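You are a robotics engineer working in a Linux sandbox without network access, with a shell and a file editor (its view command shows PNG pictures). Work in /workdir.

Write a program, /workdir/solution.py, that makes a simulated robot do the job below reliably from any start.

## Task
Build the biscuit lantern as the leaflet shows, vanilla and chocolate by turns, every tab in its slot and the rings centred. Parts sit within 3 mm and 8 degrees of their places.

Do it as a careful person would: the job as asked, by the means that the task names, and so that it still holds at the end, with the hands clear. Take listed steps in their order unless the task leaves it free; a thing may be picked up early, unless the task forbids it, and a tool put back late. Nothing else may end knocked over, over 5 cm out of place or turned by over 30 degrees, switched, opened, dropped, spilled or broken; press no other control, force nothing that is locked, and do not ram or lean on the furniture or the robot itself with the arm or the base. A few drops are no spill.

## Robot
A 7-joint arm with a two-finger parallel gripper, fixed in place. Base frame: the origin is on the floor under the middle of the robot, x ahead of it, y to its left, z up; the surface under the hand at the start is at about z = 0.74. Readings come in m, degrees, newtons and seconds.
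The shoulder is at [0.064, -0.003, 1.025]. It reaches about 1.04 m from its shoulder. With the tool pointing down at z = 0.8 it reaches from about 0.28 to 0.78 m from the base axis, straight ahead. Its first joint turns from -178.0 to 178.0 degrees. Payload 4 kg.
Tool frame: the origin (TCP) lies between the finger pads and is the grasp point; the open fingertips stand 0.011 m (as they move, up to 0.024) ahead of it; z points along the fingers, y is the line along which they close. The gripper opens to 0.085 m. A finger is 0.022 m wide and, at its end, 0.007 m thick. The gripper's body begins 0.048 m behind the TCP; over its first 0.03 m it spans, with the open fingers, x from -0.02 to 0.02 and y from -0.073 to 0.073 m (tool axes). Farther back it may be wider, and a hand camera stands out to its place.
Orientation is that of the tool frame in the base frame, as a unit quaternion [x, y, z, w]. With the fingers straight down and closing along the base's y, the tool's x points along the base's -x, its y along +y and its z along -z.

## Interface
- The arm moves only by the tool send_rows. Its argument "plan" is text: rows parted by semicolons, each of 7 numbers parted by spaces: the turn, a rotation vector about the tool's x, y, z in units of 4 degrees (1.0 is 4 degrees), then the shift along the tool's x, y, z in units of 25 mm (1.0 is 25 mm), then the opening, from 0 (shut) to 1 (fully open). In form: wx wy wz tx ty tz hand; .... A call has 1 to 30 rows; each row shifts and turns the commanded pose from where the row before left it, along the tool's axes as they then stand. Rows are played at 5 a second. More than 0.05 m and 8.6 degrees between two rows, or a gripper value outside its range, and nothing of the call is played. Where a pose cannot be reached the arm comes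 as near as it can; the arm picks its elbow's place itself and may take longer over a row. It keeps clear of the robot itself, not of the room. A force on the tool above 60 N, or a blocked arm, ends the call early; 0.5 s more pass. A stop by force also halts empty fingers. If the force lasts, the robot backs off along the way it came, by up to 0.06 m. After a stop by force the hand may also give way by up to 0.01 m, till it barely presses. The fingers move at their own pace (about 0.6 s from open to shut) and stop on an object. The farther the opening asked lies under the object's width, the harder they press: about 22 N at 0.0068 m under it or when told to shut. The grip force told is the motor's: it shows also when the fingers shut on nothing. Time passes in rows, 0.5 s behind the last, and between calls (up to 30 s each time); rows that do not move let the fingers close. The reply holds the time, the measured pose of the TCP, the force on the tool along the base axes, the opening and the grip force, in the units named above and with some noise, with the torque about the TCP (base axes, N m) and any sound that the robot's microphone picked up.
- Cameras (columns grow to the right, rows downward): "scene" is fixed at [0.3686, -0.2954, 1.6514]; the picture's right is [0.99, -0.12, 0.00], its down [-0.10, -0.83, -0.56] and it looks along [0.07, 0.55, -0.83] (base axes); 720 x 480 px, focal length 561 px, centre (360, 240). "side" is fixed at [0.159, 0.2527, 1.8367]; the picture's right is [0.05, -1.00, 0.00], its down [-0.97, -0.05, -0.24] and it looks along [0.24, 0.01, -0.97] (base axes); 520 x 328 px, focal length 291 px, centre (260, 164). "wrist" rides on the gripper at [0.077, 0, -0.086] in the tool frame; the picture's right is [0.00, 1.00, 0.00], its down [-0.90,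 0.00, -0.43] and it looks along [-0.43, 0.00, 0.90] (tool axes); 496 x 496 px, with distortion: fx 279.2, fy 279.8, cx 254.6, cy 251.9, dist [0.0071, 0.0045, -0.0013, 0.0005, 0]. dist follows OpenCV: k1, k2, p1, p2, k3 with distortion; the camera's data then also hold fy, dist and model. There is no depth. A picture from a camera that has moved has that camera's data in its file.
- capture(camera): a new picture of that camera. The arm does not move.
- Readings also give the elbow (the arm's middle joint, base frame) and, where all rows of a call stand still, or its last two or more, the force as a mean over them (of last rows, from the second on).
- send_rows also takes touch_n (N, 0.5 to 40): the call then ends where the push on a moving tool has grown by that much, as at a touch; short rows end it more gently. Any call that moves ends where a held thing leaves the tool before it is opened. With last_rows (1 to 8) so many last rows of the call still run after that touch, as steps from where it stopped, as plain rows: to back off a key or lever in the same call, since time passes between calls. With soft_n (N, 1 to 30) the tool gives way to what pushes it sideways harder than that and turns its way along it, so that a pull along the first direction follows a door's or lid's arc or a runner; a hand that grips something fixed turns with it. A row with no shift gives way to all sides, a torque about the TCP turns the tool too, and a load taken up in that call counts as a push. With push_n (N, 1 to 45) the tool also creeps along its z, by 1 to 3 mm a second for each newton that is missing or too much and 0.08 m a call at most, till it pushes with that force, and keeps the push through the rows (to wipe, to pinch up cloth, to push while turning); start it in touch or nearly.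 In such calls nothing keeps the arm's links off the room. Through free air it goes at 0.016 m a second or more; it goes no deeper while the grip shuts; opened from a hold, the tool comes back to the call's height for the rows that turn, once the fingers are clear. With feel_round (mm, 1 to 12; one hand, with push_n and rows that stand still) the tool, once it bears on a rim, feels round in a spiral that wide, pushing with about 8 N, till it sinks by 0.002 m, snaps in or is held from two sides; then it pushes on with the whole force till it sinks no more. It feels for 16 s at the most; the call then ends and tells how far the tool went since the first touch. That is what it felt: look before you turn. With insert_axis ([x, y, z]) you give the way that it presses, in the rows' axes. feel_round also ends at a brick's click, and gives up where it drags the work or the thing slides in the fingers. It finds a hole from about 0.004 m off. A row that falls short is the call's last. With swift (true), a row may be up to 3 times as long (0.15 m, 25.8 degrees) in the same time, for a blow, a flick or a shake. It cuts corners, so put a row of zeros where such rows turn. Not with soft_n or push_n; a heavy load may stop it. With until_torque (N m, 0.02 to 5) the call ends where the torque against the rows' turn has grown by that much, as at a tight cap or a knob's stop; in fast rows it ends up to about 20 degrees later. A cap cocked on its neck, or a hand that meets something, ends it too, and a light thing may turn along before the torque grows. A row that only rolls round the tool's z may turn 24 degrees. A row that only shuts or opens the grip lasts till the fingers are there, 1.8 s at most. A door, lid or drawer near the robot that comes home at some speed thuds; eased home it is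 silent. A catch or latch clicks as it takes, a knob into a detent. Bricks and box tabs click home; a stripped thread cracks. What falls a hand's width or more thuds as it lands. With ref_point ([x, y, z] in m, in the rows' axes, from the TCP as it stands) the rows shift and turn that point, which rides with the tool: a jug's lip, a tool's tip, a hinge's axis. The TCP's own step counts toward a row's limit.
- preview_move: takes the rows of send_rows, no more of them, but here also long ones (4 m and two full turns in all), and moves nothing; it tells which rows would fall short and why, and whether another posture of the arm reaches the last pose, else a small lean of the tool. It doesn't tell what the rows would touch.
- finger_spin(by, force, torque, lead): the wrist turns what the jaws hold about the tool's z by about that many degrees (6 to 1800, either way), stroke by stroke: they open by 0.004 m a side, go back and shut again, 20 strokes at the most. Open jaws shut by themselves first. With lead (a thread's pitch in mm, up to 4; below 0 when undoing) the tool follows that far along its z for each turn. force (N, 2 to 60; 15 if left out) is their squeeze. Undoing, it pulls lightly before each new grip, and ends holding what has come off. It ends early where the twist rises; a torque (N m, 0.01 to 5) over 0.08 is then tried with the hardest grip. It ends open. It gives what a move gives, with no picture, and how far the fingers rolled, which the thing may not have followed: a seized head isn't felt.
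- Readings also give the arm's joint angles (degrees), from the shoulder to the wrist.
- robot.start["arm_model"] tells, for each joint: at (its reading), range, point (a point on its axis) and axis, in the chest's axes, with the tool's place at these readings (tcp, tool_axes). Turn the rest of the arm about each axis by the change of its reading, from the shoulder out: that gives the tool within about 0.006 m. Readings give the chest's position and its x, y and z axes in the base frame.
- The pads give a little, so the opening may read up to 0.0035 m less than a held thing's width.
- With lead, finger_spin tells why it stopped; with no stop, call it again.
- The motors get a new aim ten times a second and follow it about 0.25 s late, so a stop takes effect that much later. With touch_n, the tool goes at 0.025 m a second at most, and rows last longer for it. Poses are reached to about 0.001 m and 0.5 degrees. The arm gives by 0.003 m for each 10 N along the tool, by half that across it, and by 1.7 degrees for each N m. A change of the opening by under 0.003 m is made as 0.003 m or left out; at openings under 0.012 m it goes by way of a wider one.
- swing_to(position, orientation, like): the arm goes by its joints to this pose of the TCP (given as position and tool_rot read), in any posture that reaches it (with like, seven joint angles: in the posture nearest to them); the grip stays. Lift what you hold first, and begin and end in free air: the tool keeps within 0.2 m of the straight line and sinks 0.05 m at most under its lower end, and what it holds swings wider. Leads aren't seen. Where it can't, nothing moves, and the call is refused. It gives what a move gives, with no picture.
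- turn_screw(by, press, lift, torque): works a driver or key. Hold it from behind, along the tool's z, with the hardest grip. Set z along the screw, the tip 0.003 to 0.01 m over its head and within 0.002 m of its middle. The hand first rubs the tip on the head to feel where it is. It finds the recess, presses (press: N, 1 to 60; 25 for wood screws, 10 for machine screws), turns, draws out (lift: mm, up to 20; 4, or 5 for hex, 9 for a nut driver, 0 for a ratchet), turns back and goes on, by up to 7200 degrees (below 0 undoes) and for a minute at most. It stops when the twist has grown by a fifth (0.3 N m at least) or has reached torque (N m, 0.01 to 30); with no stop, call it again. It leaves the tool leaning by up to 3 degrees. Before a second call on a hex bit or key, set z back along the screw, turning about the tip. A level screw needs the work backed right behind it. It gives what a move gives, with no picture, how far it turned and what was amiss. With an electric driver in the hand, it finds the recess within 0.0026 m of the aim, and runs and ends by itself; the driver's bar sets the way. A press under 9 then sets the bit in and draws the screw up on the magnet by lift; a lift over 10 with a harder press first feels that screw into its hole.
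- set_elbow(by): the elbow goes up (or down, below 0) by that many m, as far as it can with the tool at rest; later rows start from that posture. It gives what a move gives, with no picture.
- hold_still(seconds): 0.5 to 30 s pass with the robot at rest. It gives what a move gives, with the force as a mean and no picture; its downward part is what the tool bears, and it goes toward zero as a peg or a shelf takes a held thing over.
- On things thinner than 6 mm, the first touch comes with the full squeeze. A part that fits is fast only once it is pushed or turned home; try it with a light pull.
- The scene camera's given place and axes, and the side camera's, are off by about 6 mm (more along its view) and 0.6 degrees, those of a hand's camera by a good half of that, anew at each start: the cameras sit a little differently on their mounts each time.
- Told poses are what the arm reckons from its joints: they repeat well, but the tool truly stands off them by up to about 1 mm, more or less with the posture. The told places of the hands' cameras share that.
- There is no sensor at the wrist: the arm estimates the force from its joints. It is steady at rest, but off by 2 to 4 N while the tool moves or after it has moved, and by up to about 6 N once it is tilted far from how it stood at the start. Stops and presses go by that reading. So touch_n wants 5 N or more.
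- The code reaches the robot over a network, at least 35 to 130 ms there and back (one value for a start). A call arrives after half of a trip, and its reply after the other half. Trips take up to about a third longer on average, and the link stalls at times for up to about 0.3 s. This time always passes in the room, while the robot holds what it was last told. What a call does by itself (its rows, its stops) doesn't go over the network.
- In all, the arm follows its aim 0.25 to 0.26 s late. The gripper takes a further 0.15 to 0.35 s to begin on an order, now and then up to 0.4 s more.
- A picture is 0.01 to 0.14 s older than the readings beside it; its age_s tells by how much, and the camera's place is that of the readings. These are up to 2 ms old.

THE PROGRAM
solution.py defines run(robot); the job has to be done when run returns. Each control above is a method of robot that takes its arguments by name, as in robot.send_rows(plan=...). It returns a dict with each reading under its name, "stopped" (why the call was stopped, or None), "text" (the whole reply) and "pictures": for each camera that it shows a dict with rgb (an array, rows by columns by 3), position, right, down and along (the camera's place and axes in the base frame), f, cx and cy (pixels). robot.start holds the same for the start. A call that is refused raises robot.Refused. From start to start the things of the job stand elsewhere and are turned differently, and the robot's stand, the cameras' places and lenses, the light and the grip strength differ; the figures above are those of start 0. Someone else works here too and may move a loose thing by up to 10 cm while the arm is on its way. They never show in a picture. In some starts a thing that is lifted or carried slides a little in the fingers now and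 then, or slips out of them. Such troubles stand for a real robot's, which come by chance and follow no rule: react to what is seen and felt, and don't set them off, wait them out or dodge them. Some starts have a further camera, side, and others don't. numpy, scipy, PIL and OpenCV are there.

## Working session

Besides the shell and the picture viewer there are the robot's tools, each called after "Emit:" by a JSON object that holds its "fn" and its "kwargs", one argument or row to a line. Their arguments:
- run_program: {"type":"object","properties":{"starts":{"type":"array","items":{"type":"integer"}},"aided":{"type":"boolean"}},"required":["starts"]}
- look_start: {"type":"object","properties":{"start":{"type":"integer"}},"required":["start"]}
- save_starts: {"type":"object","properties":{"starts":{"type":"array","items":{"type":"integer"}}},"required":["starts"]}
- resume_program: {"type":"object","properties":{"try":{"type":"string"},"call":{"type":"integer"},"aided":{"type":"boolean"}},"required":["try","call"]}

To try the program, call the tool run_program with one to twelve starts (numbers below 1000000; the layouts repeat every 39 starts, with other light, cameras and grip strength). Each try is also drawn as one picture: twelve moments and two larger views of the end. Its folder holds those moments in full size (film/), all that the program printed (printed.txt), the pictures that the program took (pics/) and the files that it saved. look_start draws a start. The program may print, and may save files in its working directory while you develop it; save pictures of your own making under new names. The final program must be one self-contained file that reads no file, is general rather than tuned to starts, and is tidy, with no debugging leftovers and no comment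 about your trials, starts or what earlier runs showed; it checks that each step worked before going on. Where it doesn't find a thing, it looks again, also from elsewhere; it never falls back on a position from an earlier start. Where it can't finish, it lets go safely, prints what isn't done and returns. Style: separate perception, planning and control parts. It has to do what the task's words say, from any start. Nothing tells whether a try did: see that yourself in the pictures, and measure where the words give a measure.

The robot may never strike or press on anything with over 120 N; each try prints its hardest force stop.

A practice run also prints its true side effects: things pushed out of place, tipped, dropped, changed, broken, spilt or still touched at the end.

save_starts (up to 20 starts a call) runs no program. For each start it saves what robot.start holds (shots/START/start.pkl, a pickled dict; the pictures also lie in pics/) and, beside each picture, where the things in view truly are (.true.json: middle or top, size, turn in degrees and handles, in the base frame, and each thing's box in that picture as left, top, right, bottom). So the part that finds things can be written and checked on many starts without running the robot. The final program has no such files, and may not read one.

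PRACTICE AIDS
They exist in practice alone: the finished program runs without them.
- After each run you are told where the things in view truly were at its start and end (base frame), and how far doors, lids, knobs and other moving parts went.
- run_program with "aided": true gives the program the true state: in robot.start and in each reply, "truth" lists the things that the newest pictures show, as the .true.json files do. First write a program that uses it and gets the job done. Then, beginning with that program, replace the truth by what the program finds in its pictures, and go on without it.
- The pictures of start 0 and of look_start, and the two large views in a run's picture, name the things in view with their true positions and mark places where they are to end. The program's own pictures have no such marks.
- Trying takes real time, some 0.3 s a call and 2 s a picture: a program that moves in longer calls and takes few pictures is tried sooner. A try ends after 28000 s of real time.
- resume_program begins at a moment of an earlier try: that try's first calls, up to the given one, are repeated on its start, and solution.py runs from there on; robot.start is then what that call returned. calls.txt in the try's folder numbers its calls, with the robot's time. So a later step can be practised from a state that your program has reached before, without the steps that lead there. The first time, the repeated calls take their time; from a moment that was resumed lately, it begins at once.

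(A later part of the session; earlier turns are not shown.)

```bash
cd /workdir; ls src; wc -l src/*.py; cat mk.sh; cat src/a*.py src/b*.py
```

```text
a_geometry.py
b_solids.py
c_parts.py
d_vision.py
e_search.py
f_planning.py
g_control.py
h_job.py
   107 src/a_geometry.py
   162 src/b_solids.py
   221 src/c_parts.py
   243 src/d_vision.py
   467 src/e_search.py
   439 src/f_planning.py
   138 src/g_control.py
   501 src/h_job.py
  2278 total
#!/bin/bash
# ./mk.sh            dev build;  ./mk.sh final;  ./mk.sh 012_start0/state0100.pkl;  DROP="dict(leaf=.3)" ./mk.sh
cd /workdir; cat src/*.py > solution.py
if [ "$1" != final ]; then echo "RESUME = '$1'; DROP = ${DROP:-None}" >> solution.py; cat hook.py >> solution.py; fi
python3 -m py_compile solution.py
"""Builds the biscuit lantern: candle, windows, roof, rings, leaves and finial, in the leaflet's order.

Parts of this file: geometry, shapes, perception, planning, control, and the job itself.
Lengths are in metres and angles in degrees unless said otherwise; poses are 4 x 4 matrices.
"""
import contextlib
import functools
import itertools

import cv2
import numpy as np
from scipy.spatial import ConvexHull
from scipy.spatial.transform import Rotation

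# ======================================================================================================================
# Geometry
# ======================================================================================================================

MM = 0.001
UP = np.array([0.0, 0.0, 1.0])


def unit(v):
    v = np.asarray(v, float)
    return v / np.maximum(np.linalg.norm(v, axis=-1, keepdims=True), 1e-12)


def wrap(angle, period=360.0):
    return (angle + period / 2) % period - period / 2


def heading(angle):
    return np.array([np.cos(np.radians(angle)), np.sin(np.radians(angle)), 0.0])


def bearing(v):
    return float(np.degrees(np.arctan2(v[1], v[0])))


def angle_between(a, b):
    return float(np.degrees(np.arccos(np.clip(unit(a) @ unit(b), -1, 1))))


def frame(position=(0, 0, 0), axes=None):
    pose = np.eye(4)
    pose[:3, 3] = position
    if axes is not None:
        pose[:3, :3] = axes
    return pose


def shift(x=0.0, y=0.0, z=0.0):
    return frame((x, y, z))


def turn(x=0.0, y=0.0, z=0.0):
    """The pose that turns by the rotation vector (x, y, z)."""
    return frame(axes=cv2.Rodrigues(np.radians([float(x), float(y), float(z)]))[0])


def turn_of(pose):
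    return Rotation.from_matrix(pose[:3, :3]).as_rotvec(degrees=True)


def inverse(pose):
    return frame(-pose[:3, :3].T @ pose[:3, 3], pose[:3, :3].T)


def carry(pose, points):
    return np.asarray(points, float) @ pose[:3, :3].T + pose[:3, 3]


def raised(pose, height):
    return shift(z=height) @ pose


def nudged(pose, change):
    """The pose shifted by change[:3] and turned about its own origin by change[3:], both in the outer axes."""
    return frame(pose[:3, 3] + change[:3], turn(*change[3:6])[:3, :3] @ pose[:3, :3])


def difference(pose, other):
    """The change that nudges `other` into `pose`."""
    return np.r_[pose[:3, 3] - other[:3, 3], turn_of(frame(axes=pose[:3, :3] @ other[:3, :3].T))]


def distance(pose, other):
    return float(np.linalg.norm(pose[:3, 3] - other[:3, 3]))


def tilt_of(pose):
    return angle_between(pose[:3, 2], UP)


def turn_onto(a, b):
    """The shortest turn that takes direction a to direction b."""
    axis = np.cross(a, b)
    if np.linalg.norm(axis) < 1e-9:
        axis = np.cross(a, [0.6, 0.8, 0.0] if abs(a[2]) > 0.5 else UP)
    return turn(*(unit(axis) * angle_between(a, b)))


def levelled(pose):
    """The same pose with its z axis set upright."""
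    return frame(pose[:3, 3], turn_onto(pose[:3, 2], UP)[:3, :3] @ pose[:3, :3])


# ======================================================================================================================
# Shapes
# ======================================================================================================================

class Solid:
    """A lump with flat faces. A face is a list of loops: its outline, anticlockwise from outside, then its holes."""

    def __init__(self, faces):
        self.faces = [[np.asarray(loop, float) for loop in face] for face in faces]
        self.corners = np.unique(np.vstack([face[0] for face in self.faces]).round(7), axis=0)
        self.planes = np.unique(ConvexHull(self.corners).equations.round(5), axis=0)

    def moved(self, pose):
        return Solid([[carry(pose, loop) for loop in face] for face in self.faces])

    def gap(self, points):
        """How far points lie outside the solid's hull, at least."""
        return (points @ self.planes[:, :3].T + self.planes[:, 3]).max(-1)

    def hides(self, eye, points):
        """Whether the solid's hull stands between the eye and each point."""
        normals, offsets = self.planes[:, :3], self.planes[:, 3]
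        slope = (points - eye) @ normals.T
        cut = -(normals @ eye + offsets) / np.where(np.abs(slope) < 1e-12, 1e-12, slope)
        enter = np.where(slope < 0, cut, 0).max(1)
        leave = np.where(slope >= 0, cut, 1).min(1)
        return enter < np.minimum(leave, 0.995)

    def marks(self, spacing):
        """Rows of: a point on an edge, its direction, the normals left and right of it, and whether it rims a hole."""
        edges = {}
        for face in self.faces:
            normal = unit(np.cross(face[0], np.roll(face[0], -1, 0)).sum(0))
            for loop in face:
                for a, b in zip(loop, np.roll(loop, -1, 0)):
                    key = tuple(sorted((tuple(a.round(6) + 0.0), tuple(b.round(6) + 0.0))))
                    edges.setdefault(key, []).append((a, b, normal, loop is not face[0]))
        marks = []
        for sides in edges.values():
            if len(sides) == 2 and sides[0][2] @ sides[1][2] < 0.9995:
                (a, b, left, hole), (_, _, right, _) = sides
                count = int(np.linalg.norm(b - a) / spacing + 0.8)
                marks += [np.r_[a + (b - a) * (k + 0.5) / count, unit(b - a), left, right, hole] for k in range(count)]
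        return np.array(marks)

    def skin(self, spacing):
        """Points spread over the faces."""
        points = [self.corners]
        for face in self.faces:
            origin = face[0][0]
            normal = unit(np.cross(face[0], np.roll(face[0], -1, 0)).sum(0))
            first = unit(face[0][1] - origin)
            axes = np.array([first, np.cross(normal, first)])
            loops = [((loop - origin) @ axes.T / MM).astype(np.float32) for loop in face]
            low, high = loops[0].min(0), loops[0].max(0)
            counts = np.ceil((high - low) * MM / spacing).astype(int)
            for cell in np.ndindex(*counts):
                spot = low + (high - low) * (np.array(cell) + 0.5) / counts
                inside = [cv2.pointPolygonTest(loop, spot.tolist(), False) > 0 for loop in loops]
                if inside[0] and not any(inside[1:]):
                    points.append([origin + spot * MM @ axes])
        return np.vstack(points)


def walls(lower, upper):
    n = len(lower)
    return [[[lower[i], lower[(i + 1) % n], upper[(i + 1) % n], upper[i]]] for i in range(n)]


def at_height(outline, z):
    return np.c_[outline, np.full(len(outline), z)]


def circle(radius, count=32, start=0.0):
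    angles = np.radians(start) + np.arange(count) * 2 * np.pi / count
    return np.c_[radius * np.cos(angles), radius * np.sin(angles)]


def rectangle(x0, x1, y0, y1):
    return np.array([[x0, y0], [x1, y0], [x1, y1], [x0, y1]], float)


def mirrored(half):
    """A symmetric outline from its right half, given from the foot up."""
    half = np.asarray(half, float)
    return np.vstack([half, (half[half[:, 0] > 0] * [-1, 1])[::-1]])


def loft(levels, holes=()):
    """A solid through (anticlockwise outline, height) pairs in mm, from the foot up. Of its holes only the rims count as edges."""
    loops = [at_height(outline, z) * MM for outline, z in levels]
    faces = [[loops[0][::-1]], [loops[-1]]]
    for lower, upper in zip(loops, loops[1:]):
        faces += walls(lower, upper)
    for hole in holes:
        bottom, top = (at_height(hole[::-1], z) * MM for _, z in (levels[0], levels[-1]))
        faces[0].append(bottom[::-1])
        faces[1].append(top)
        faces += walls(top - 0.1 * MM * UP, top) + walls(bottom, bottom + 0.1 * MM * UP)
    return Solid(faces)


def prism(outline, z0, z1, holes=()):
    return loft([(outline, z0), (outline, z1)], holes)


def box(x0, x1, y0, y1, z0, z1):
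    return prism(rectangle(x0, x1, y0, y1), z0, z1)


def lathe(profile, count=24):
    """A round solid from (radius, height) pairs in mm."""
    return loft([(circle(radius, count), z) for radius, z in profile])


def slab(outline, thickness, holes=()):
    """An upright plate, in mm: the outline lies in x and z, the thickness along y."""
    return prism(outline, -thickness / 2, thickness / 2, holes).moved(turn(x=90))


class Shape:
    """A few solids that make one thing, its colour, and whether its edges are crisp or rounded.

    A patch is a pair of another colour and the solid within which the thing has it.
    """

    def __init__(self, solids, colour=None, spacing=1.5 * MM, crisp=True, patches=()):
        self.solids = solids
        self.colour = colour
        self.patches = list(patches)
        self.spacing = spacing
        self.crisp = crisp
        self.corners = np.vstack([solid.corners for solid in solids])
        self.middle = (self.corners.min(0) + self.corners.max(0)) / 2
        self.radius = np.linalg.norm(self.corners - self.middle, axis=1).max()

    def marks(self):
        """For each solid, the marks of those edges that no other solid covers."""
        found = []
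        for solid in self.solids:
            marks = solid.marks(self.spacing)
            for other in self.solids:
                marks = marks[(other is solid) | (other.gap(marks[:, :3]) > 0.05 * MM)]
            found.append(marks)
        return found

    def skin(self):
        return np.vstack([solid.skin(3 * self.spacing) for solid in self.solids] + [m[::2, :3] for m in self.marks])

    def gap(self, points):
        return np.min([solid.gap(points) for solid in self.solids], 0)

    def hides(self, eye, points, but=None):
        hidden = np.zeros(len(points), bool)
        for solid in self.solids:
            if solid is not but:
                hidden |= solid.hides(eye, points)
        return hidden
```

```bash
cd /workdir; cat src/c*.py
```

```text
# The hand, in the tool's axes.

FULL_OPENING = 85 * MM
HALF_PAD = 11 * MM


def tip_ahead(opening):
    """How far the fingertips stand ahead of the TCP: they swing forward as they shut."""
    return 11 * MM + np.sqrt((57.5 * MM) ** 2 - (opening / 2 - 5.6 * MM) ** 2) - 44 * MM


@functools.cache
def fingers_at(half_millimetres):
    y, tip = half_millimetres / 4, tip_ahead(half_millimetres / 2 * MM) / MM
    finger = [box(-11, 11, y, y + 7.5, tip - 38, tip),
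              loft([(rectangle(-11, 11, y + 1, y + 21), tip - 42), (rectangle(-7.5, 7.5, y + 3, y + 13.5), tip - 6.5)]),
              loft([(rectangle(-20, 20, 7, 62 + y / 3.5), -72), (rectangle(-17, 17, y + 2, y + 30), tip - 40)])]
    return Shape(finger + [solid.moved(turn(z=180)) for solid in finger] + [box(-22, 22, -68, 68, -90, -64)])


def fingers_shape(opening):
    return fingers_at(round(min(opening, FULL_OPENING) / MM * 2))


@functools.cache
def hand_points(opening):
    return np.vstack([fingers_shape(opening).skin, WRIST.skin])


WRIST = Shape([lathe([(46, -300), (46, -95), (38, -78)], 12), box(-58, 0, -30, 30, -130, -84),
               box(30, 97, -26, 26, -126, -78), lathe([(78, -230), (78, -160)], 12)], spacing=3 * MM)
PADS_SHADE = Shape([box(-14, -2, -4, 4, -20, 20)])


class Grip:
    """A way to hold a part: the tool's pose in the part's axes, the width held, and how much it is disliked."""

    def __init__(self, tool, width, slack, cost):
        self.tool = tool
        self.width = width
        self.approach_opening = min(width + 2 * slack, FULL_OPENING)
        self.release_opening = min(width + 9 * MM, FULL_OPENING)
        self.cost = cost


def grips(closing, down, deepest, width, tilts, cost=0.0, slack=8.0):
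    """Grips that close along `closing` and reach along `down` to the point `deepest` (mm), tilted by each of `tilts`."""
    closing, down = unit(closing), unit(down)
    side = np.cross(closing, down)
    found = []
    for tilt in tilts:
        cos, sin = np.cos(np.radians(tilt)), np.sin(np.radians(tilt))
        along = down * cos + side * sin
        tips = np.array(deepest) * MM + HALF_PAD * (side * cos * np.clip(tilt / 30, -1, 1) - down * abs(sin))
        tool = frame(tips - along * tip_ahead(width * MM), np.c_[np.cross(closing, along), closing, along])
        found += [Grip(tool @ turn(z=flip), width * MM, slack * MM, cost) for flip in (0, 180)]
    return found


# The parts. Each has z up as it stands in the lantern.

class Kind:
    """A kind of thing: its shape, the turns that leave it alike, the ways it can rest flat or lean, and the ways to hold it.

    `beds` are the ways in which it may be laid down in the open.
    It sinks into its seat by `depth`, with `play` along its x and y; the hand keeps `berth` more away from it (all mm).
    A biscuit is brittle and is held with little more than `squeeze` (N). A flat thing is the same either way up.
    """

    def __init__(self, name, shape, turns=1, rests=(), leans=(), holds=(), depth=0, play=(1.2, 1.2), berth=0,
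                 squeeze=1.6, flat=False, beds=None):
        self.name = name
        self.brittle = shape.colour in FLAVOURS
        self.squeeze = squeeze
        self.flat = flat
        self.shape = shape
        self.depth = depth * MM
        self.play = np.array(play) * MM
        self.berth = berth * MM
        self.alike = [turn(z=360 * k / turns) for k in range(turns)]
        self.rests = [np.eye(4), *rests]
        self.leans = list(leans)
        self.beds = (self.rests[1:2] or self.rests) if beds is None else beds
        self.grips = list(holds)
        self.colours = {shape.colour, *(colour for colour, _ in shape.patches)} - {None}

    def upright(self, pose):
        """The pose, or for a flat thing that lies face down, the like pose with its face up."""
        return pose @ shift(z=2 * self.shape.middle[2]) @ turn(x=180) if self.flat and pose[2, 2] < 0 else pose

    def probes(self):
        """A few points on the thing, by colour."""
        coloured = [(self.shape.colour, solid) for solid in self.shape.solids if self.shape.colour] + self.shape.patches
        points = {colour: [] for colour in self.colours}
        for k, (colour, solid) in enumerate(coloured):
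            skin = solid.skin(self.shape.radius / 12)[len(solid.corners):]
            for other, patch in coloured[k + 1:]:
                skin = skin[(other == colour) | (patch.gap(skin) > 0.5 * MM)]
            points[colour] += list(skin)
        total = sum(map(len, points.values()))
        return [(colour, np.random.default_rng(0).permutation(found)[:12 + 70 * len(found) // total])
                for colour, found in sorted(points.items())]


FLAVOURS = ("vanilla", "chocolate")
X, Y, Z = np.eye(3)
SMALL_TILTS = (0, -8, 8, -16, 16, -24, 24, -32, 32)
LARGE_TILTS = (-40, 40, -50, 50, -60, 60)
RAISING_TILTS = (-30, -40, -50, -60)
FREEING_TILTS = (0, -18, 18, -36, 36)
FLAT = [turn(x=90), turn(x=-90)]
ON_EDGE = [turn(y=90), turn(y=-90)]

THIN = 6.5
SLOT_RADIUS = 48.25
WINDOW_HEIGHT = 80
BASE_THICKNESS = 12
ROOF_THICKNESS = 14
RING_THICKNESS = 11
BASE_ABOVE_TABLE = 24 * MM
TRAY_HEIGHT = 10 * MM
TABLE_EDGE = 210 * MM
TAB_PLAY = (2.0, 1.0)


def hexagon(thickness, colour, patches=()):
    slot = rectangle(SLOT_RADIUS - 4.15, SLOT_RADIUS + 4.15, -13.6, 13.6)
    slots = [carry(turn(z=60 * k), at_height(slot, 0))[:, :2] for k in range(6)]
    return Shape([prism(circle(71.6, 6, 30), -thickness, 0, slots + [circle(19.55)])], colour, patches=patches)


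def tab(length):
    root = rectangle(-12.5, 12.5, -THIN / 2, THIN / 2)
    return loft([(rectangle(-10.5, 10.5, -1.3, 1.3), -length), (root, 2.7 - length), (root, 0)])


def window(colour, pane):
    arch = mirrored([(12.9, 15.8), (12.9, 48.6), (9.6, 55.8), (0, 68.5)])
    body = slab(rectangle(-24, 24, 0, WINDOW_HEIGHT), THIN, [arch])
    upper_tab = tab(6).moved(shift(z=WINDOW_HEIGHT * MM) @ turn(y=180))
    shape = Shape([body, tab(11), upper_tab], colour, patches=[(pane, slab(arch, THIN + 0.2))])
    holds = grips(Y, -Z, (0, 0, 58), THIN, SMALL_TILTS) + grips(X, -Z, (0, 0, 55), 48, SMALL_TILTS + LARGE_TILTS[:2], 2.5)
    holds += grips(Y, -Z, (12, 0, 56), THIN, (40, 50), 3) + grips(X, Y, (0, 2.3, 58), 48, RAISING_TILTS, 3)
    for height in (18, 40, 62):
        holds += grips(X, Y, (0, 2.3, height), 48, FREEING_TILTS, 4, slack=4)
    return Kind(colour + " window", shape, 2, FLAT + ON_EDGE, [turn(y=180)], holds, 11, TAB_PLAY, squeeze=2.3)


def leaf(colour):
    shape = Shape([slab(mirrored([(16.8, 0), (16.8, 14.6), (15.9, 19), (7.9, 26.8), (0, 33.7)]), THIN), tab(7)], colour, MM)
    holds = grips(X, -Z, (0, 0, 6), 34, SMALL_TILTS) + grips(Y, -Z, (0, 0, 12), THIN, SMALL_TILTS + LARGE_TILTS[:4], 2)
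    holds += grips(X, -Z, (0, 5, 6), 34, (0, -8, -16), 0.2) + grips(X, Y, (0, 2.3, 8), 34, RAISING_TILTS, 3)
    holds += grips(X, Y, (0, 2.3, 9), 34, FREEING_TILTS, 4, slack=3) + grips(Z, Y, (0, 2.3, 13.3), 40.5, FREEING_TILTS, 5, slack=3)
    return Kind(colour + " leaf", shape, 2, FLAT + ON_EDGE, [turn(y=133), turn(y=-133)], holds, 7, TAB_PLAY)


def ring(name, colour, radius, hole):
    scallops = np.where(np.arange(32) % 2, 1, 0.992 - 0.0006 * radius)
    profile = [(radius - 0.7, -RING_THICKNESS), (radius, 2.6 - RING_THICKNESS), (radius, -1), (radius - 0.7, 0)]
    shape = Shape([loft([(circle(size * scallops), z) for size, z in profile], [circle(hole)])], colour, crisp=False)
    holds = [grip for tilts, cost, slack in ((SMALL_TILTS, 0, 8), (LARGE_TILTS, 3, 8), (FREEING_TILTS, 4, 3))
             for grip in grips(Y, -Z, (0, 0, -8.5), radius * 1.96, tilts, cost, slack)]
    return Kind(name + " ring", shape, 16, (), [turn(x=20), turn(x=90)], holds, flat=True)


def candle():
    flame = lathe([(1.6, 31.5), (4.1, 38), (1.7, 47.1)], 12)
    shape = Shape([lathe([(17.5, 0), (18.2, 3), (18.2, 31.5)], 32), flame], "white", patches=[("gold", flame)])
    holds = grips(Y, -Z, (0, 0, 15), 36.5, SMALL_TILTS + LARGE_TILTS) + grips(Y, -Z, (-4, 0, 15), 36.5, (70, 80))
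    holds += grips(Y, -Z, (-3, 0, 15), 36.5, (40, 60, 70, 80, 88, 96), 3, slack=4)
    return Kind("candle", shape, 24, FLAT[:1], [turn(x=24)], holds, 12, beds=[])


def finial():
    outer, inner = np.radians(np.linspace(-90, 60.4, 14)), np.radians(np.linspace(46, -90, 12)[1:])
    half = np.vstack([np.c_[16 * np.cos(outer), 29.5 + 16 * np.sin(outer)],
                      np.c_[11.4 * np.cos(inner), 35.2 + 11.4 * np.sin(inner)]])
    shape = Shape([lathe([(3.6, -16), (4.3, -14.3), (4.3, 0)], 12), lathe([(8.6, 0), (9.2, 10.6), (7, 15)]),
                   slab(mirrored(half.round(3)), 6.1)], "gold", MM)
    holds = grips(Y, -Z, (0, 0, 17), 6.1, SMALL_TILTS + LARGE_TILTS[:4], slack=10)
    for roll in (0, -12, 12, -25, 25):
        holds += grips(heading(roll), heading(roll + 90), (0, 2.5, 29.5), 32, (25, 12, 0, -12, *RAISING_TILTS, -70), 3 + abs(roll) / 20)
    on_horns = [turn(x=101.5), turn(x=-101.5)]
    on_peg = [turn(x=pitch) @ turn(z=roll) for pitch, roll in ((80, 0), (80, -25), (80, 25), (75, 90))]
    return Kind("finial", shape, 2, on_horns, on_peg, holds, 16, beds=on_horns[:1] + on_peg[1:3])


PLATE_RIM = [box(66, 74, -14, 14, -9, -8).moved(turn(z=60 * k)) for k in range(6)]
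BASE = Kind("base", hexagon(BASE_THICKNESS - 1, "chocolate", [("blue", solid) for solid in PLATE_RIM]), 6)
PLATE = Kind("plate", Shape([prism(circle(80, 16), -24, -11)], spacing=4 * MM))
ROOF_GRIPS = [grip for tilt in SMALL_TILTS[:5] for grip in grips(X, -Z, (39.1, 0, -11.5), 45.5, [tilt], abs(tilt) / 4)]
ROOF = Kind("roof", hexagon(ROOF_THICKNESS, "vanilla"), 6, holds=ROOF_GRIPS, depth=6, play=(0.6, 0.6), squeeze=2.6, flat=True)
WINDOWS = {"vanilla": window("vanilla", "red"), "chocolate": window("chocolate", "gold")}
LEAVES = {flavour: leaf(flavour) for flavour in FLAVOURS}
RINGS = [ring("largest", "chocolate", 41.1, 16.8), ring("large", "vanilla", 35.5, 14.6), ring("middle", "chocolate", 29, 12.1),
         ring("small", "vanilla", 21.9, 8.9), ring("smallest", "chocolate", 14.8, 5.4)]
CANDLE = candle()
FINIAL = finial()


# The rack holds windows and leaves upright in sockets. Its y points to the back of the table, its z = 0 on the table.

RACK_ROWS = [(WINDOWS["vanilla"], 98.7), (WINDOWS["chocolate"], 33.7), (LEAVES["chocolate"], -36.3), (LEAVES["vanilla"], -96.3)]
RACK_PLACES = [(kind, shift(x * MM, y * MM, 22 * MM)) for kind, y in RACK_ROWS for x in (-85, 0, 85)]
RACK_PATCHES = [(colour, solid.moved(place)) for kind, place in RACK_PLACES
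                for colour, solid in [(kind.shape.colour, kind.shape.solids[0])] + kind.shape.patches]
RACK = Kind("rack", Shape([box(-139, 139, -185, 133, 0, 10)], spacing=4 * MM, patches=RACK_PATCHES))
SOCKET = Kind("socket", Shape([prism(rectangle(-18.5, 18.5, -9, 9), -12, 0, [rectangle(-13.6, 13.6, -4.2, 4.2)])]), 2)
HOLDER = Kind("holder", Shape([prism(circle(11, 16), -22, 0, [circle(4.8, 16)])]))
HOLDER_PLACE = shift(45 * MM, -156.4 * MM, 32 * MM)
LEAFLET = Kind("leaflet", Shape([box(-201, 201, 0, 1, 0, 293).moved(turn(x=-25))], "white", 5 * MM), berth=20)
# The rest of the table, beyond the rack, has other things on it; the hand keeps out of it.
BEYOND = Kind("beyond", Shape([box(260, 700, 38, 420, 0, 95)]))


# Where a part may be set aside, from the base's top (x to the front): on the table around the plate, or on the rings' tray.
SPARE_SPOTS = [shift(x * MM, y * MM, z - BASE_ABOVE_TABLE) for xs, ys, z in (
    ((150, -140), (-55, 0, 55), 0), ((-45, 25, 95), (-225, -285, -345), TRAY_HEIGHT)) for x in xs for y in ys]
```

```bash
cd /workdir; cat src/d*.py
```

```text
# ======================================================================================================================
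# Perception: pictures and model fitting
# ======================================================================================================================

def ramp(values, low, high):
    return np.clip((values - low) / (high - low), 0, 1)


class Camera:
    """What has been learnt about one camera: the error of its told place, and its colour cast."""

    def __init__(self):
        self.correction = np.eye(4)
        self.casts = []

    def colour_maps(self, rgb):
        """How much each pixel looks like each colour of the kit, from 0 to 1, whatever the light."""
        red, green, blue = np.moveaxis(np.log(cv2.GaussianBlur(rgb, (0, 0), 1.0) + 8), -1, 0)
        light = (red + green + blue) / 3
        flavour, warmth = red - 1.8 * green + 0.8 * blue, red - blue
        lit = light > np.percentile(light, 40)
        if len(self.casts) < 9:
            self.casts.append(np.median(flavour[lit]))
        flavour, warmth, light = flavour - np.median(self.casts), warmth - np.median(warmth[lit]), light - np.median(light[lit])
        vanilla = ramp(-flavour, 0.07, 0.17) * ramp(warmth, -0.55, -0.35)
        glossy = 0.7 * ramp(cv2.GaussianBlur(flavour, (0, 0), 1.5), 0.02, 0.08) * ramp(-light, 0.4, 0.7)
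        return {"chocolate": np.maximum(ramp(flavour, 0.09, 0.2), glossy) * ramp(cv2.dilate(flavour, np.ones((5, 5))), 0.9, 0.65),
                "vanilla": vanilla,
                "gold": ramp(-flavour, 0.17, 0.37) * vanilla,
                "red": ramp(flavour, 0.45, 0.7),
                "blue": ramp(-warmth, 0.6, 1.0),
                "white": ramp(light, 0.1, 0.35) * (1 - vanilla) * ramp(warmth, 0.3, 0.1)}


class View:
    """One picture, with its camera's data and, for the hand's camera, the state of the hand."""

    def __init__(self, picture, camera=None, tool=None, opening=None):
        self.rgb = np.asarray(picture["rgb"], np.float32)
        self.size = np.array(self.rgb.shape[1::-1])
        self.focal = np.array([picture["f"], picture.get("fy", picture["f"])])
        self.centre = np.array([picture["cx"], picture["cy"]]) - 0.5
        self.lens = np.asarray(picture.get("dist", np.zeros(5)), float)
        axes = np.c_[picture["right"], picture["down"], picture["along"]]
        self.told = frame(picture["position"], Rotation.from_matrix(axes).as_matrix())
        self.camera = camera or Camera()
        self.tool = tool
        self.opening = opening
        self.smooth = cv2.GaussianBlur(self.rgb, (0, 0), 0.6)
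        self.colours = self.camera.colour_maps(self.rgb)
        self.tints = {}

    @property
    def pose(self):
        return self.told @ self.camera.correction

    def pixels(self, points):
        """Pixels of points given in the camera's axes."""
        x, y = np.moveaxis(points[..., :2] / np.maximum(points[..., 2:], 0.01), -1, 0)
        k1, k2, p1, p2, k3 = self.lens
        r2 = np.minimum(x * x + y * y, 3.0)
        scale = 1 + r2 * (k1 + r2 * (k2 + r2 * k3))
        u = x * scale + 2 * p1 * x * y + p2 * (r2 + 2 * x * x)
        v = y * scale + 2 * p2 * x * y + p1 * (r2 + 2 * y * y)
        return np.stack([u, v], -1) * self.focal + self.centre

    def project(self, points):
        return self.pixels(carry(inverse(self.pose), points))

    def rays(self, pixels):
        matrix = np.array([[self.focal[0], 0, self.centre[0]], [0, self.focal[1], self.centre[1]], [0, 0, 1]])
        flat = cv2.undistortPoints(np.asarray(pixels, float).reshape(-1, 1, 2), matrix, self.lens).reshape(-1, 2)
        return unit(np.c_[flat, np.ones(len(flat))] @ self.pose[:3, :3].T)

    def on_level(self, pixels, z):
        """Where the rays of these pixels meet the level z."""
        rays, eye = self.rays(pixels), self.pose[:3, 3]
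        return eye + rays * (z - eye[2]) / np.minimum(rays[:, 2:], -1e-3)

    def shows(self, pixels, margin=0):
        return np.all((pixels >= margin) & (pixels <= self.size - 1 - margin), axis=-1)

    def tinted(self, colours):
        """How much each pixel is at or beside any of these colours."""
        key = frozenset(colours)
        if key not in self.tints:
            self.tints[key] = cv2.dilate(np.max([self.colours[colour] for colour in colours], 0), np.ones((5, 5)))
        return self.tints[key]

    def hand(self):
        """The hand as a thing that blocks this view: a list of (shape, pose)."""
        return [] if self.tool is None else [(fingers_shape(self.opening), self.tool)]

    def silhouette(self, shape, pose):
        """The pixels that a shape covers, holes and hollows included."""
        mask = np.zeros(self.rgb.shape[:2], np.uint8)
        for solid in shape.solids:
            corners = carry(inverse(self.pose) @ pose, solid.corners)
            if corners[:, 2].min() > 0.005:
                cv2.fillConvexPoly(mask, cv2.convexHull(self.pixels(corners).clip(-3000, 3000).round().astype(np.int32)), 1)
        return mask


def sample(image, pixels):
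    flat = np.asarray(pixels, np.float32).reshape(-1, 2)
    rows = -(-len(flat) // 1000)
    grid = np.resize(flat, (rows, 1000, 2))
    values = cv2.remap(image, grid, None, cv2.INTER_LINEAR, borderMode=cv2.BORDER_REPLICATE)
    return values.reshape((rows * 1000,) + image.shape[2:])[:len(flat)].reshape(pixels.shape[:-1] + image.shape[2:])


def in_sight(view, points, blockers):
    """Which points (base frame) the view shows past the blockers, a list of (shape, pose)."""
    eye = view.pose[:3, 3]
    local = carry(inverse(view.pose), points)
    seen = (local[:, 2] > 0.02) & view.shows(view.pixels(local), 4)
    rays = unit(points - eye)
    for shape, pose in blockers:
        middle = carry(pose, shape.middle) - eye
        near = seen & (middle @ middle - (rays @ middle) ** 2 < shape.radius ** 2)
        if near.any():
            back = inverse(pose)
            seen[near] = ~shape.hides(carry(back, eye), carry(back, points[near]))
    return seen


def outline_marks(view, shape, pose, blockers, creases):
    """The shape's edge marks that the view should show: points, directions, and which of them lie on its outline."""
    eye = carry(inverse(pose), view.pose[:3, 3])
    found = []
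    for solid, marks in zip(shape.solids, shape.marks):
        points, along, left, right, hole = np.split(marks, (3, 6, 9, 12), 1)
        towards = unit(eye - points)
        facing = np.c_[(left * towards).sum(1), (right * towards).sum(1)]
        rim = facing[:, 0] * facing[:, 1] < 0
        sharp = (left * right).sum(1) < 0.6
        keep = rim | (sharp & (facing.min(1) > 0.12) & creases & shape.crisp)
        keep &= ~sharp | (np.where(hole[:, 0], facing[:, 0], facing.max(1)) > 0.12)
        keep &= np.abs((along * towards).sum(1)) < 0.95
        keep[keep] = ~shape.hides(eye, points[keep], but=solid)
        found.append(np.c_[points, along * np.where(facing[:, :1] > 0, 1, -1), rim][keep])
    found = np.vstack(found)
    found = found[in_sight(view, carry(pose, found[:, :3]), blockers)]
    return found[:, :3], found[:, 3:6], found[:, 6] > 0


class Sighting:
    """The edges of one shape in one view: where the model puts them and where the picture has them."""

    def __init__(self, view, shape, pose, blockers, reach):
        self.view = view
        self.points, along, self.rim = outline_marks(view, shape, pose, blockers, creases=reach < 5)
        self.count = len(self.points)
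        if self.count:
            self._search(shape, pose, along, reach)

    def _search(self, shape, pose, along, reach):
        view, step = self.view, 0.5
        self.expected = view.project(carry(pose, self.points))
        tangent = unit(view.project(carry(pose, self.points + along * 0.1 * MM)) - self.expected)
        self.normal = np.c_[-tangent[:, 1], tangent[:, 0]]
        offsets = np.arange(-reach - 3, reach + 3.01, step)
        line = self.expected[:, None] + offsets[:, None] * self.normal[:, None]
        profile = np.mean([sample(view.smooth, line + side * tangent[:, None]) for side in (-1, 0, 1)], 0)
        contrast = np.linalg.norm(np.gradient(profile, step, axis=1), axis=2)
        merit = np.minimum(contrast / (profile.mean(2) + 30) / 0.08, 4) ** 0.5
        self.bounds = np.zeros(0)
        if shape.colour:
            inside = sample(view.colours[shape.colour], line)
            for colour, solid in shape.patches:
                if solid in shape.solids and (on := solid.gap(self.points) < 0.1 * MM).any():
                    inside[on] = sample(view.colours[colour], line[on])
            drop = np.roll(inside, 4, 1) - np.roll(inside, -4, 1)
            self.bounds = drop[self.rim, len(offsets) // 2]
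            merit *= np.where(self.rim[:, None], np.clip(0.35 + drop, 0.05, 1), 0.5)
        peak = (contrast >= np.roll(contrast, 1, 1)) & (contrast > np.roll(contrast, -1, 1)) & (contrast > 1.5)
        merit *= peak & (np.abs(offsets) <= reach)
        best = (merit * np.exp(-0.5 * (offsets / (0.7 * reach)) ** 2)).argmax(1).clip(1, len(offsets) - 2)
        rows = np.arange(self.count)
        before, at, after = (contrast[rows, best + k] for k in (-1, 0, 1))
        fine = np.clip(0.5 * (before - after) / np.minimum(before - 2 * at + after, -1e-6), -0.5, 0.5)
        self.offset = offsets[best] + fine * step
        self.weight = np.minimum(merit[rows, best], 1.0)

    def errors(self, placing):
        """How far (px) the found edges lie outside the model's, were the shape at `placing` in the camera's axes."""
        moved = self.view.pixels(carry(placing, self.points)) - self.expected
        return self.offset - (moved * self.normal).sum(1)


class Fit:
    """The result of an alignment, with three measures from 0 to 1.

    support is the share of the models' edges that the pictures bear out; key is the same, but with each edge counted by
    how much the result rests on it; outline tells how sharply the things' colours end where their outlines should be.
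    """

    def __init__(self, values, support=0.0, key=0.0, outline=0.0):
        self.values = values
        self.support = support
        self.key = key
        self.merit = support + key
        self.outline = outline


def align(subjects, spread, reaches):
    """Finds the values that lay the models' edges on the pictures' edges.

    subjects(values) lists (view, shape, pose, blockers); spread is how far each value may be from zero.
    """
    spread = np.asarray(spread, float)
    values = np.zeros(len(spread))

    def placings(at):
        return [inverse(view.pose) @ pose for view, _, pose, _ in subjects(at)]

    for reach in reaches:
        sightings = [Sighting(*subject, reach) for subject in subjects(values)]
        used = [k for k, sighting in enumerate(sightings) if sighting.count]
        if not used:
            return Fit(values)

        def errors(at):
            placed = placings(at)
            return np.concatenate([sightings[k].errors(placed[k]) for k in used])

        weight = np.concatenate([sightings[k].weight for k in used])
        base = errors(values)
        slopes = np.array([(base - errors(values + step)) / 1e-3 for step in np.diag(spread) * 1e-3]).T
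        change = np.zeros(len(values))
        for scale in np.geomspace(reach, max(reach / 5, 0.5), 6):
            left = base - slopes @ change
            trust = weight / (1 + (left / scale) ** 2) ** 2 / (4 * max(scale, 0.5) ** 2)
            system = slopes.T @ (slopes * trust[:, None]) + np.eye(len(values))
            change = np.linalg.solve(system, slopes.T @ (trust * base) - values / spread)
        values = values + change * spread
    borne_out = np.exp(-(errors(values) / 1.2) ** 2) * ramp(weight, 0.05, 0.3)
    bounds = np.concatenate([sightings[k].bounds for k in used])
    leverage = (slopes * np.linalg.solve(slopes.T @ slopes + np.eye(len(values)), slopes.T).T).sum(1) + 1e-9
    return Fit(values, borne_out.sum() / max(len(borne_out), 60), borne_out @ leverage / leverage.sum(),
               max(bounds.sum(), 0) / max(len(bounds), 40))
```

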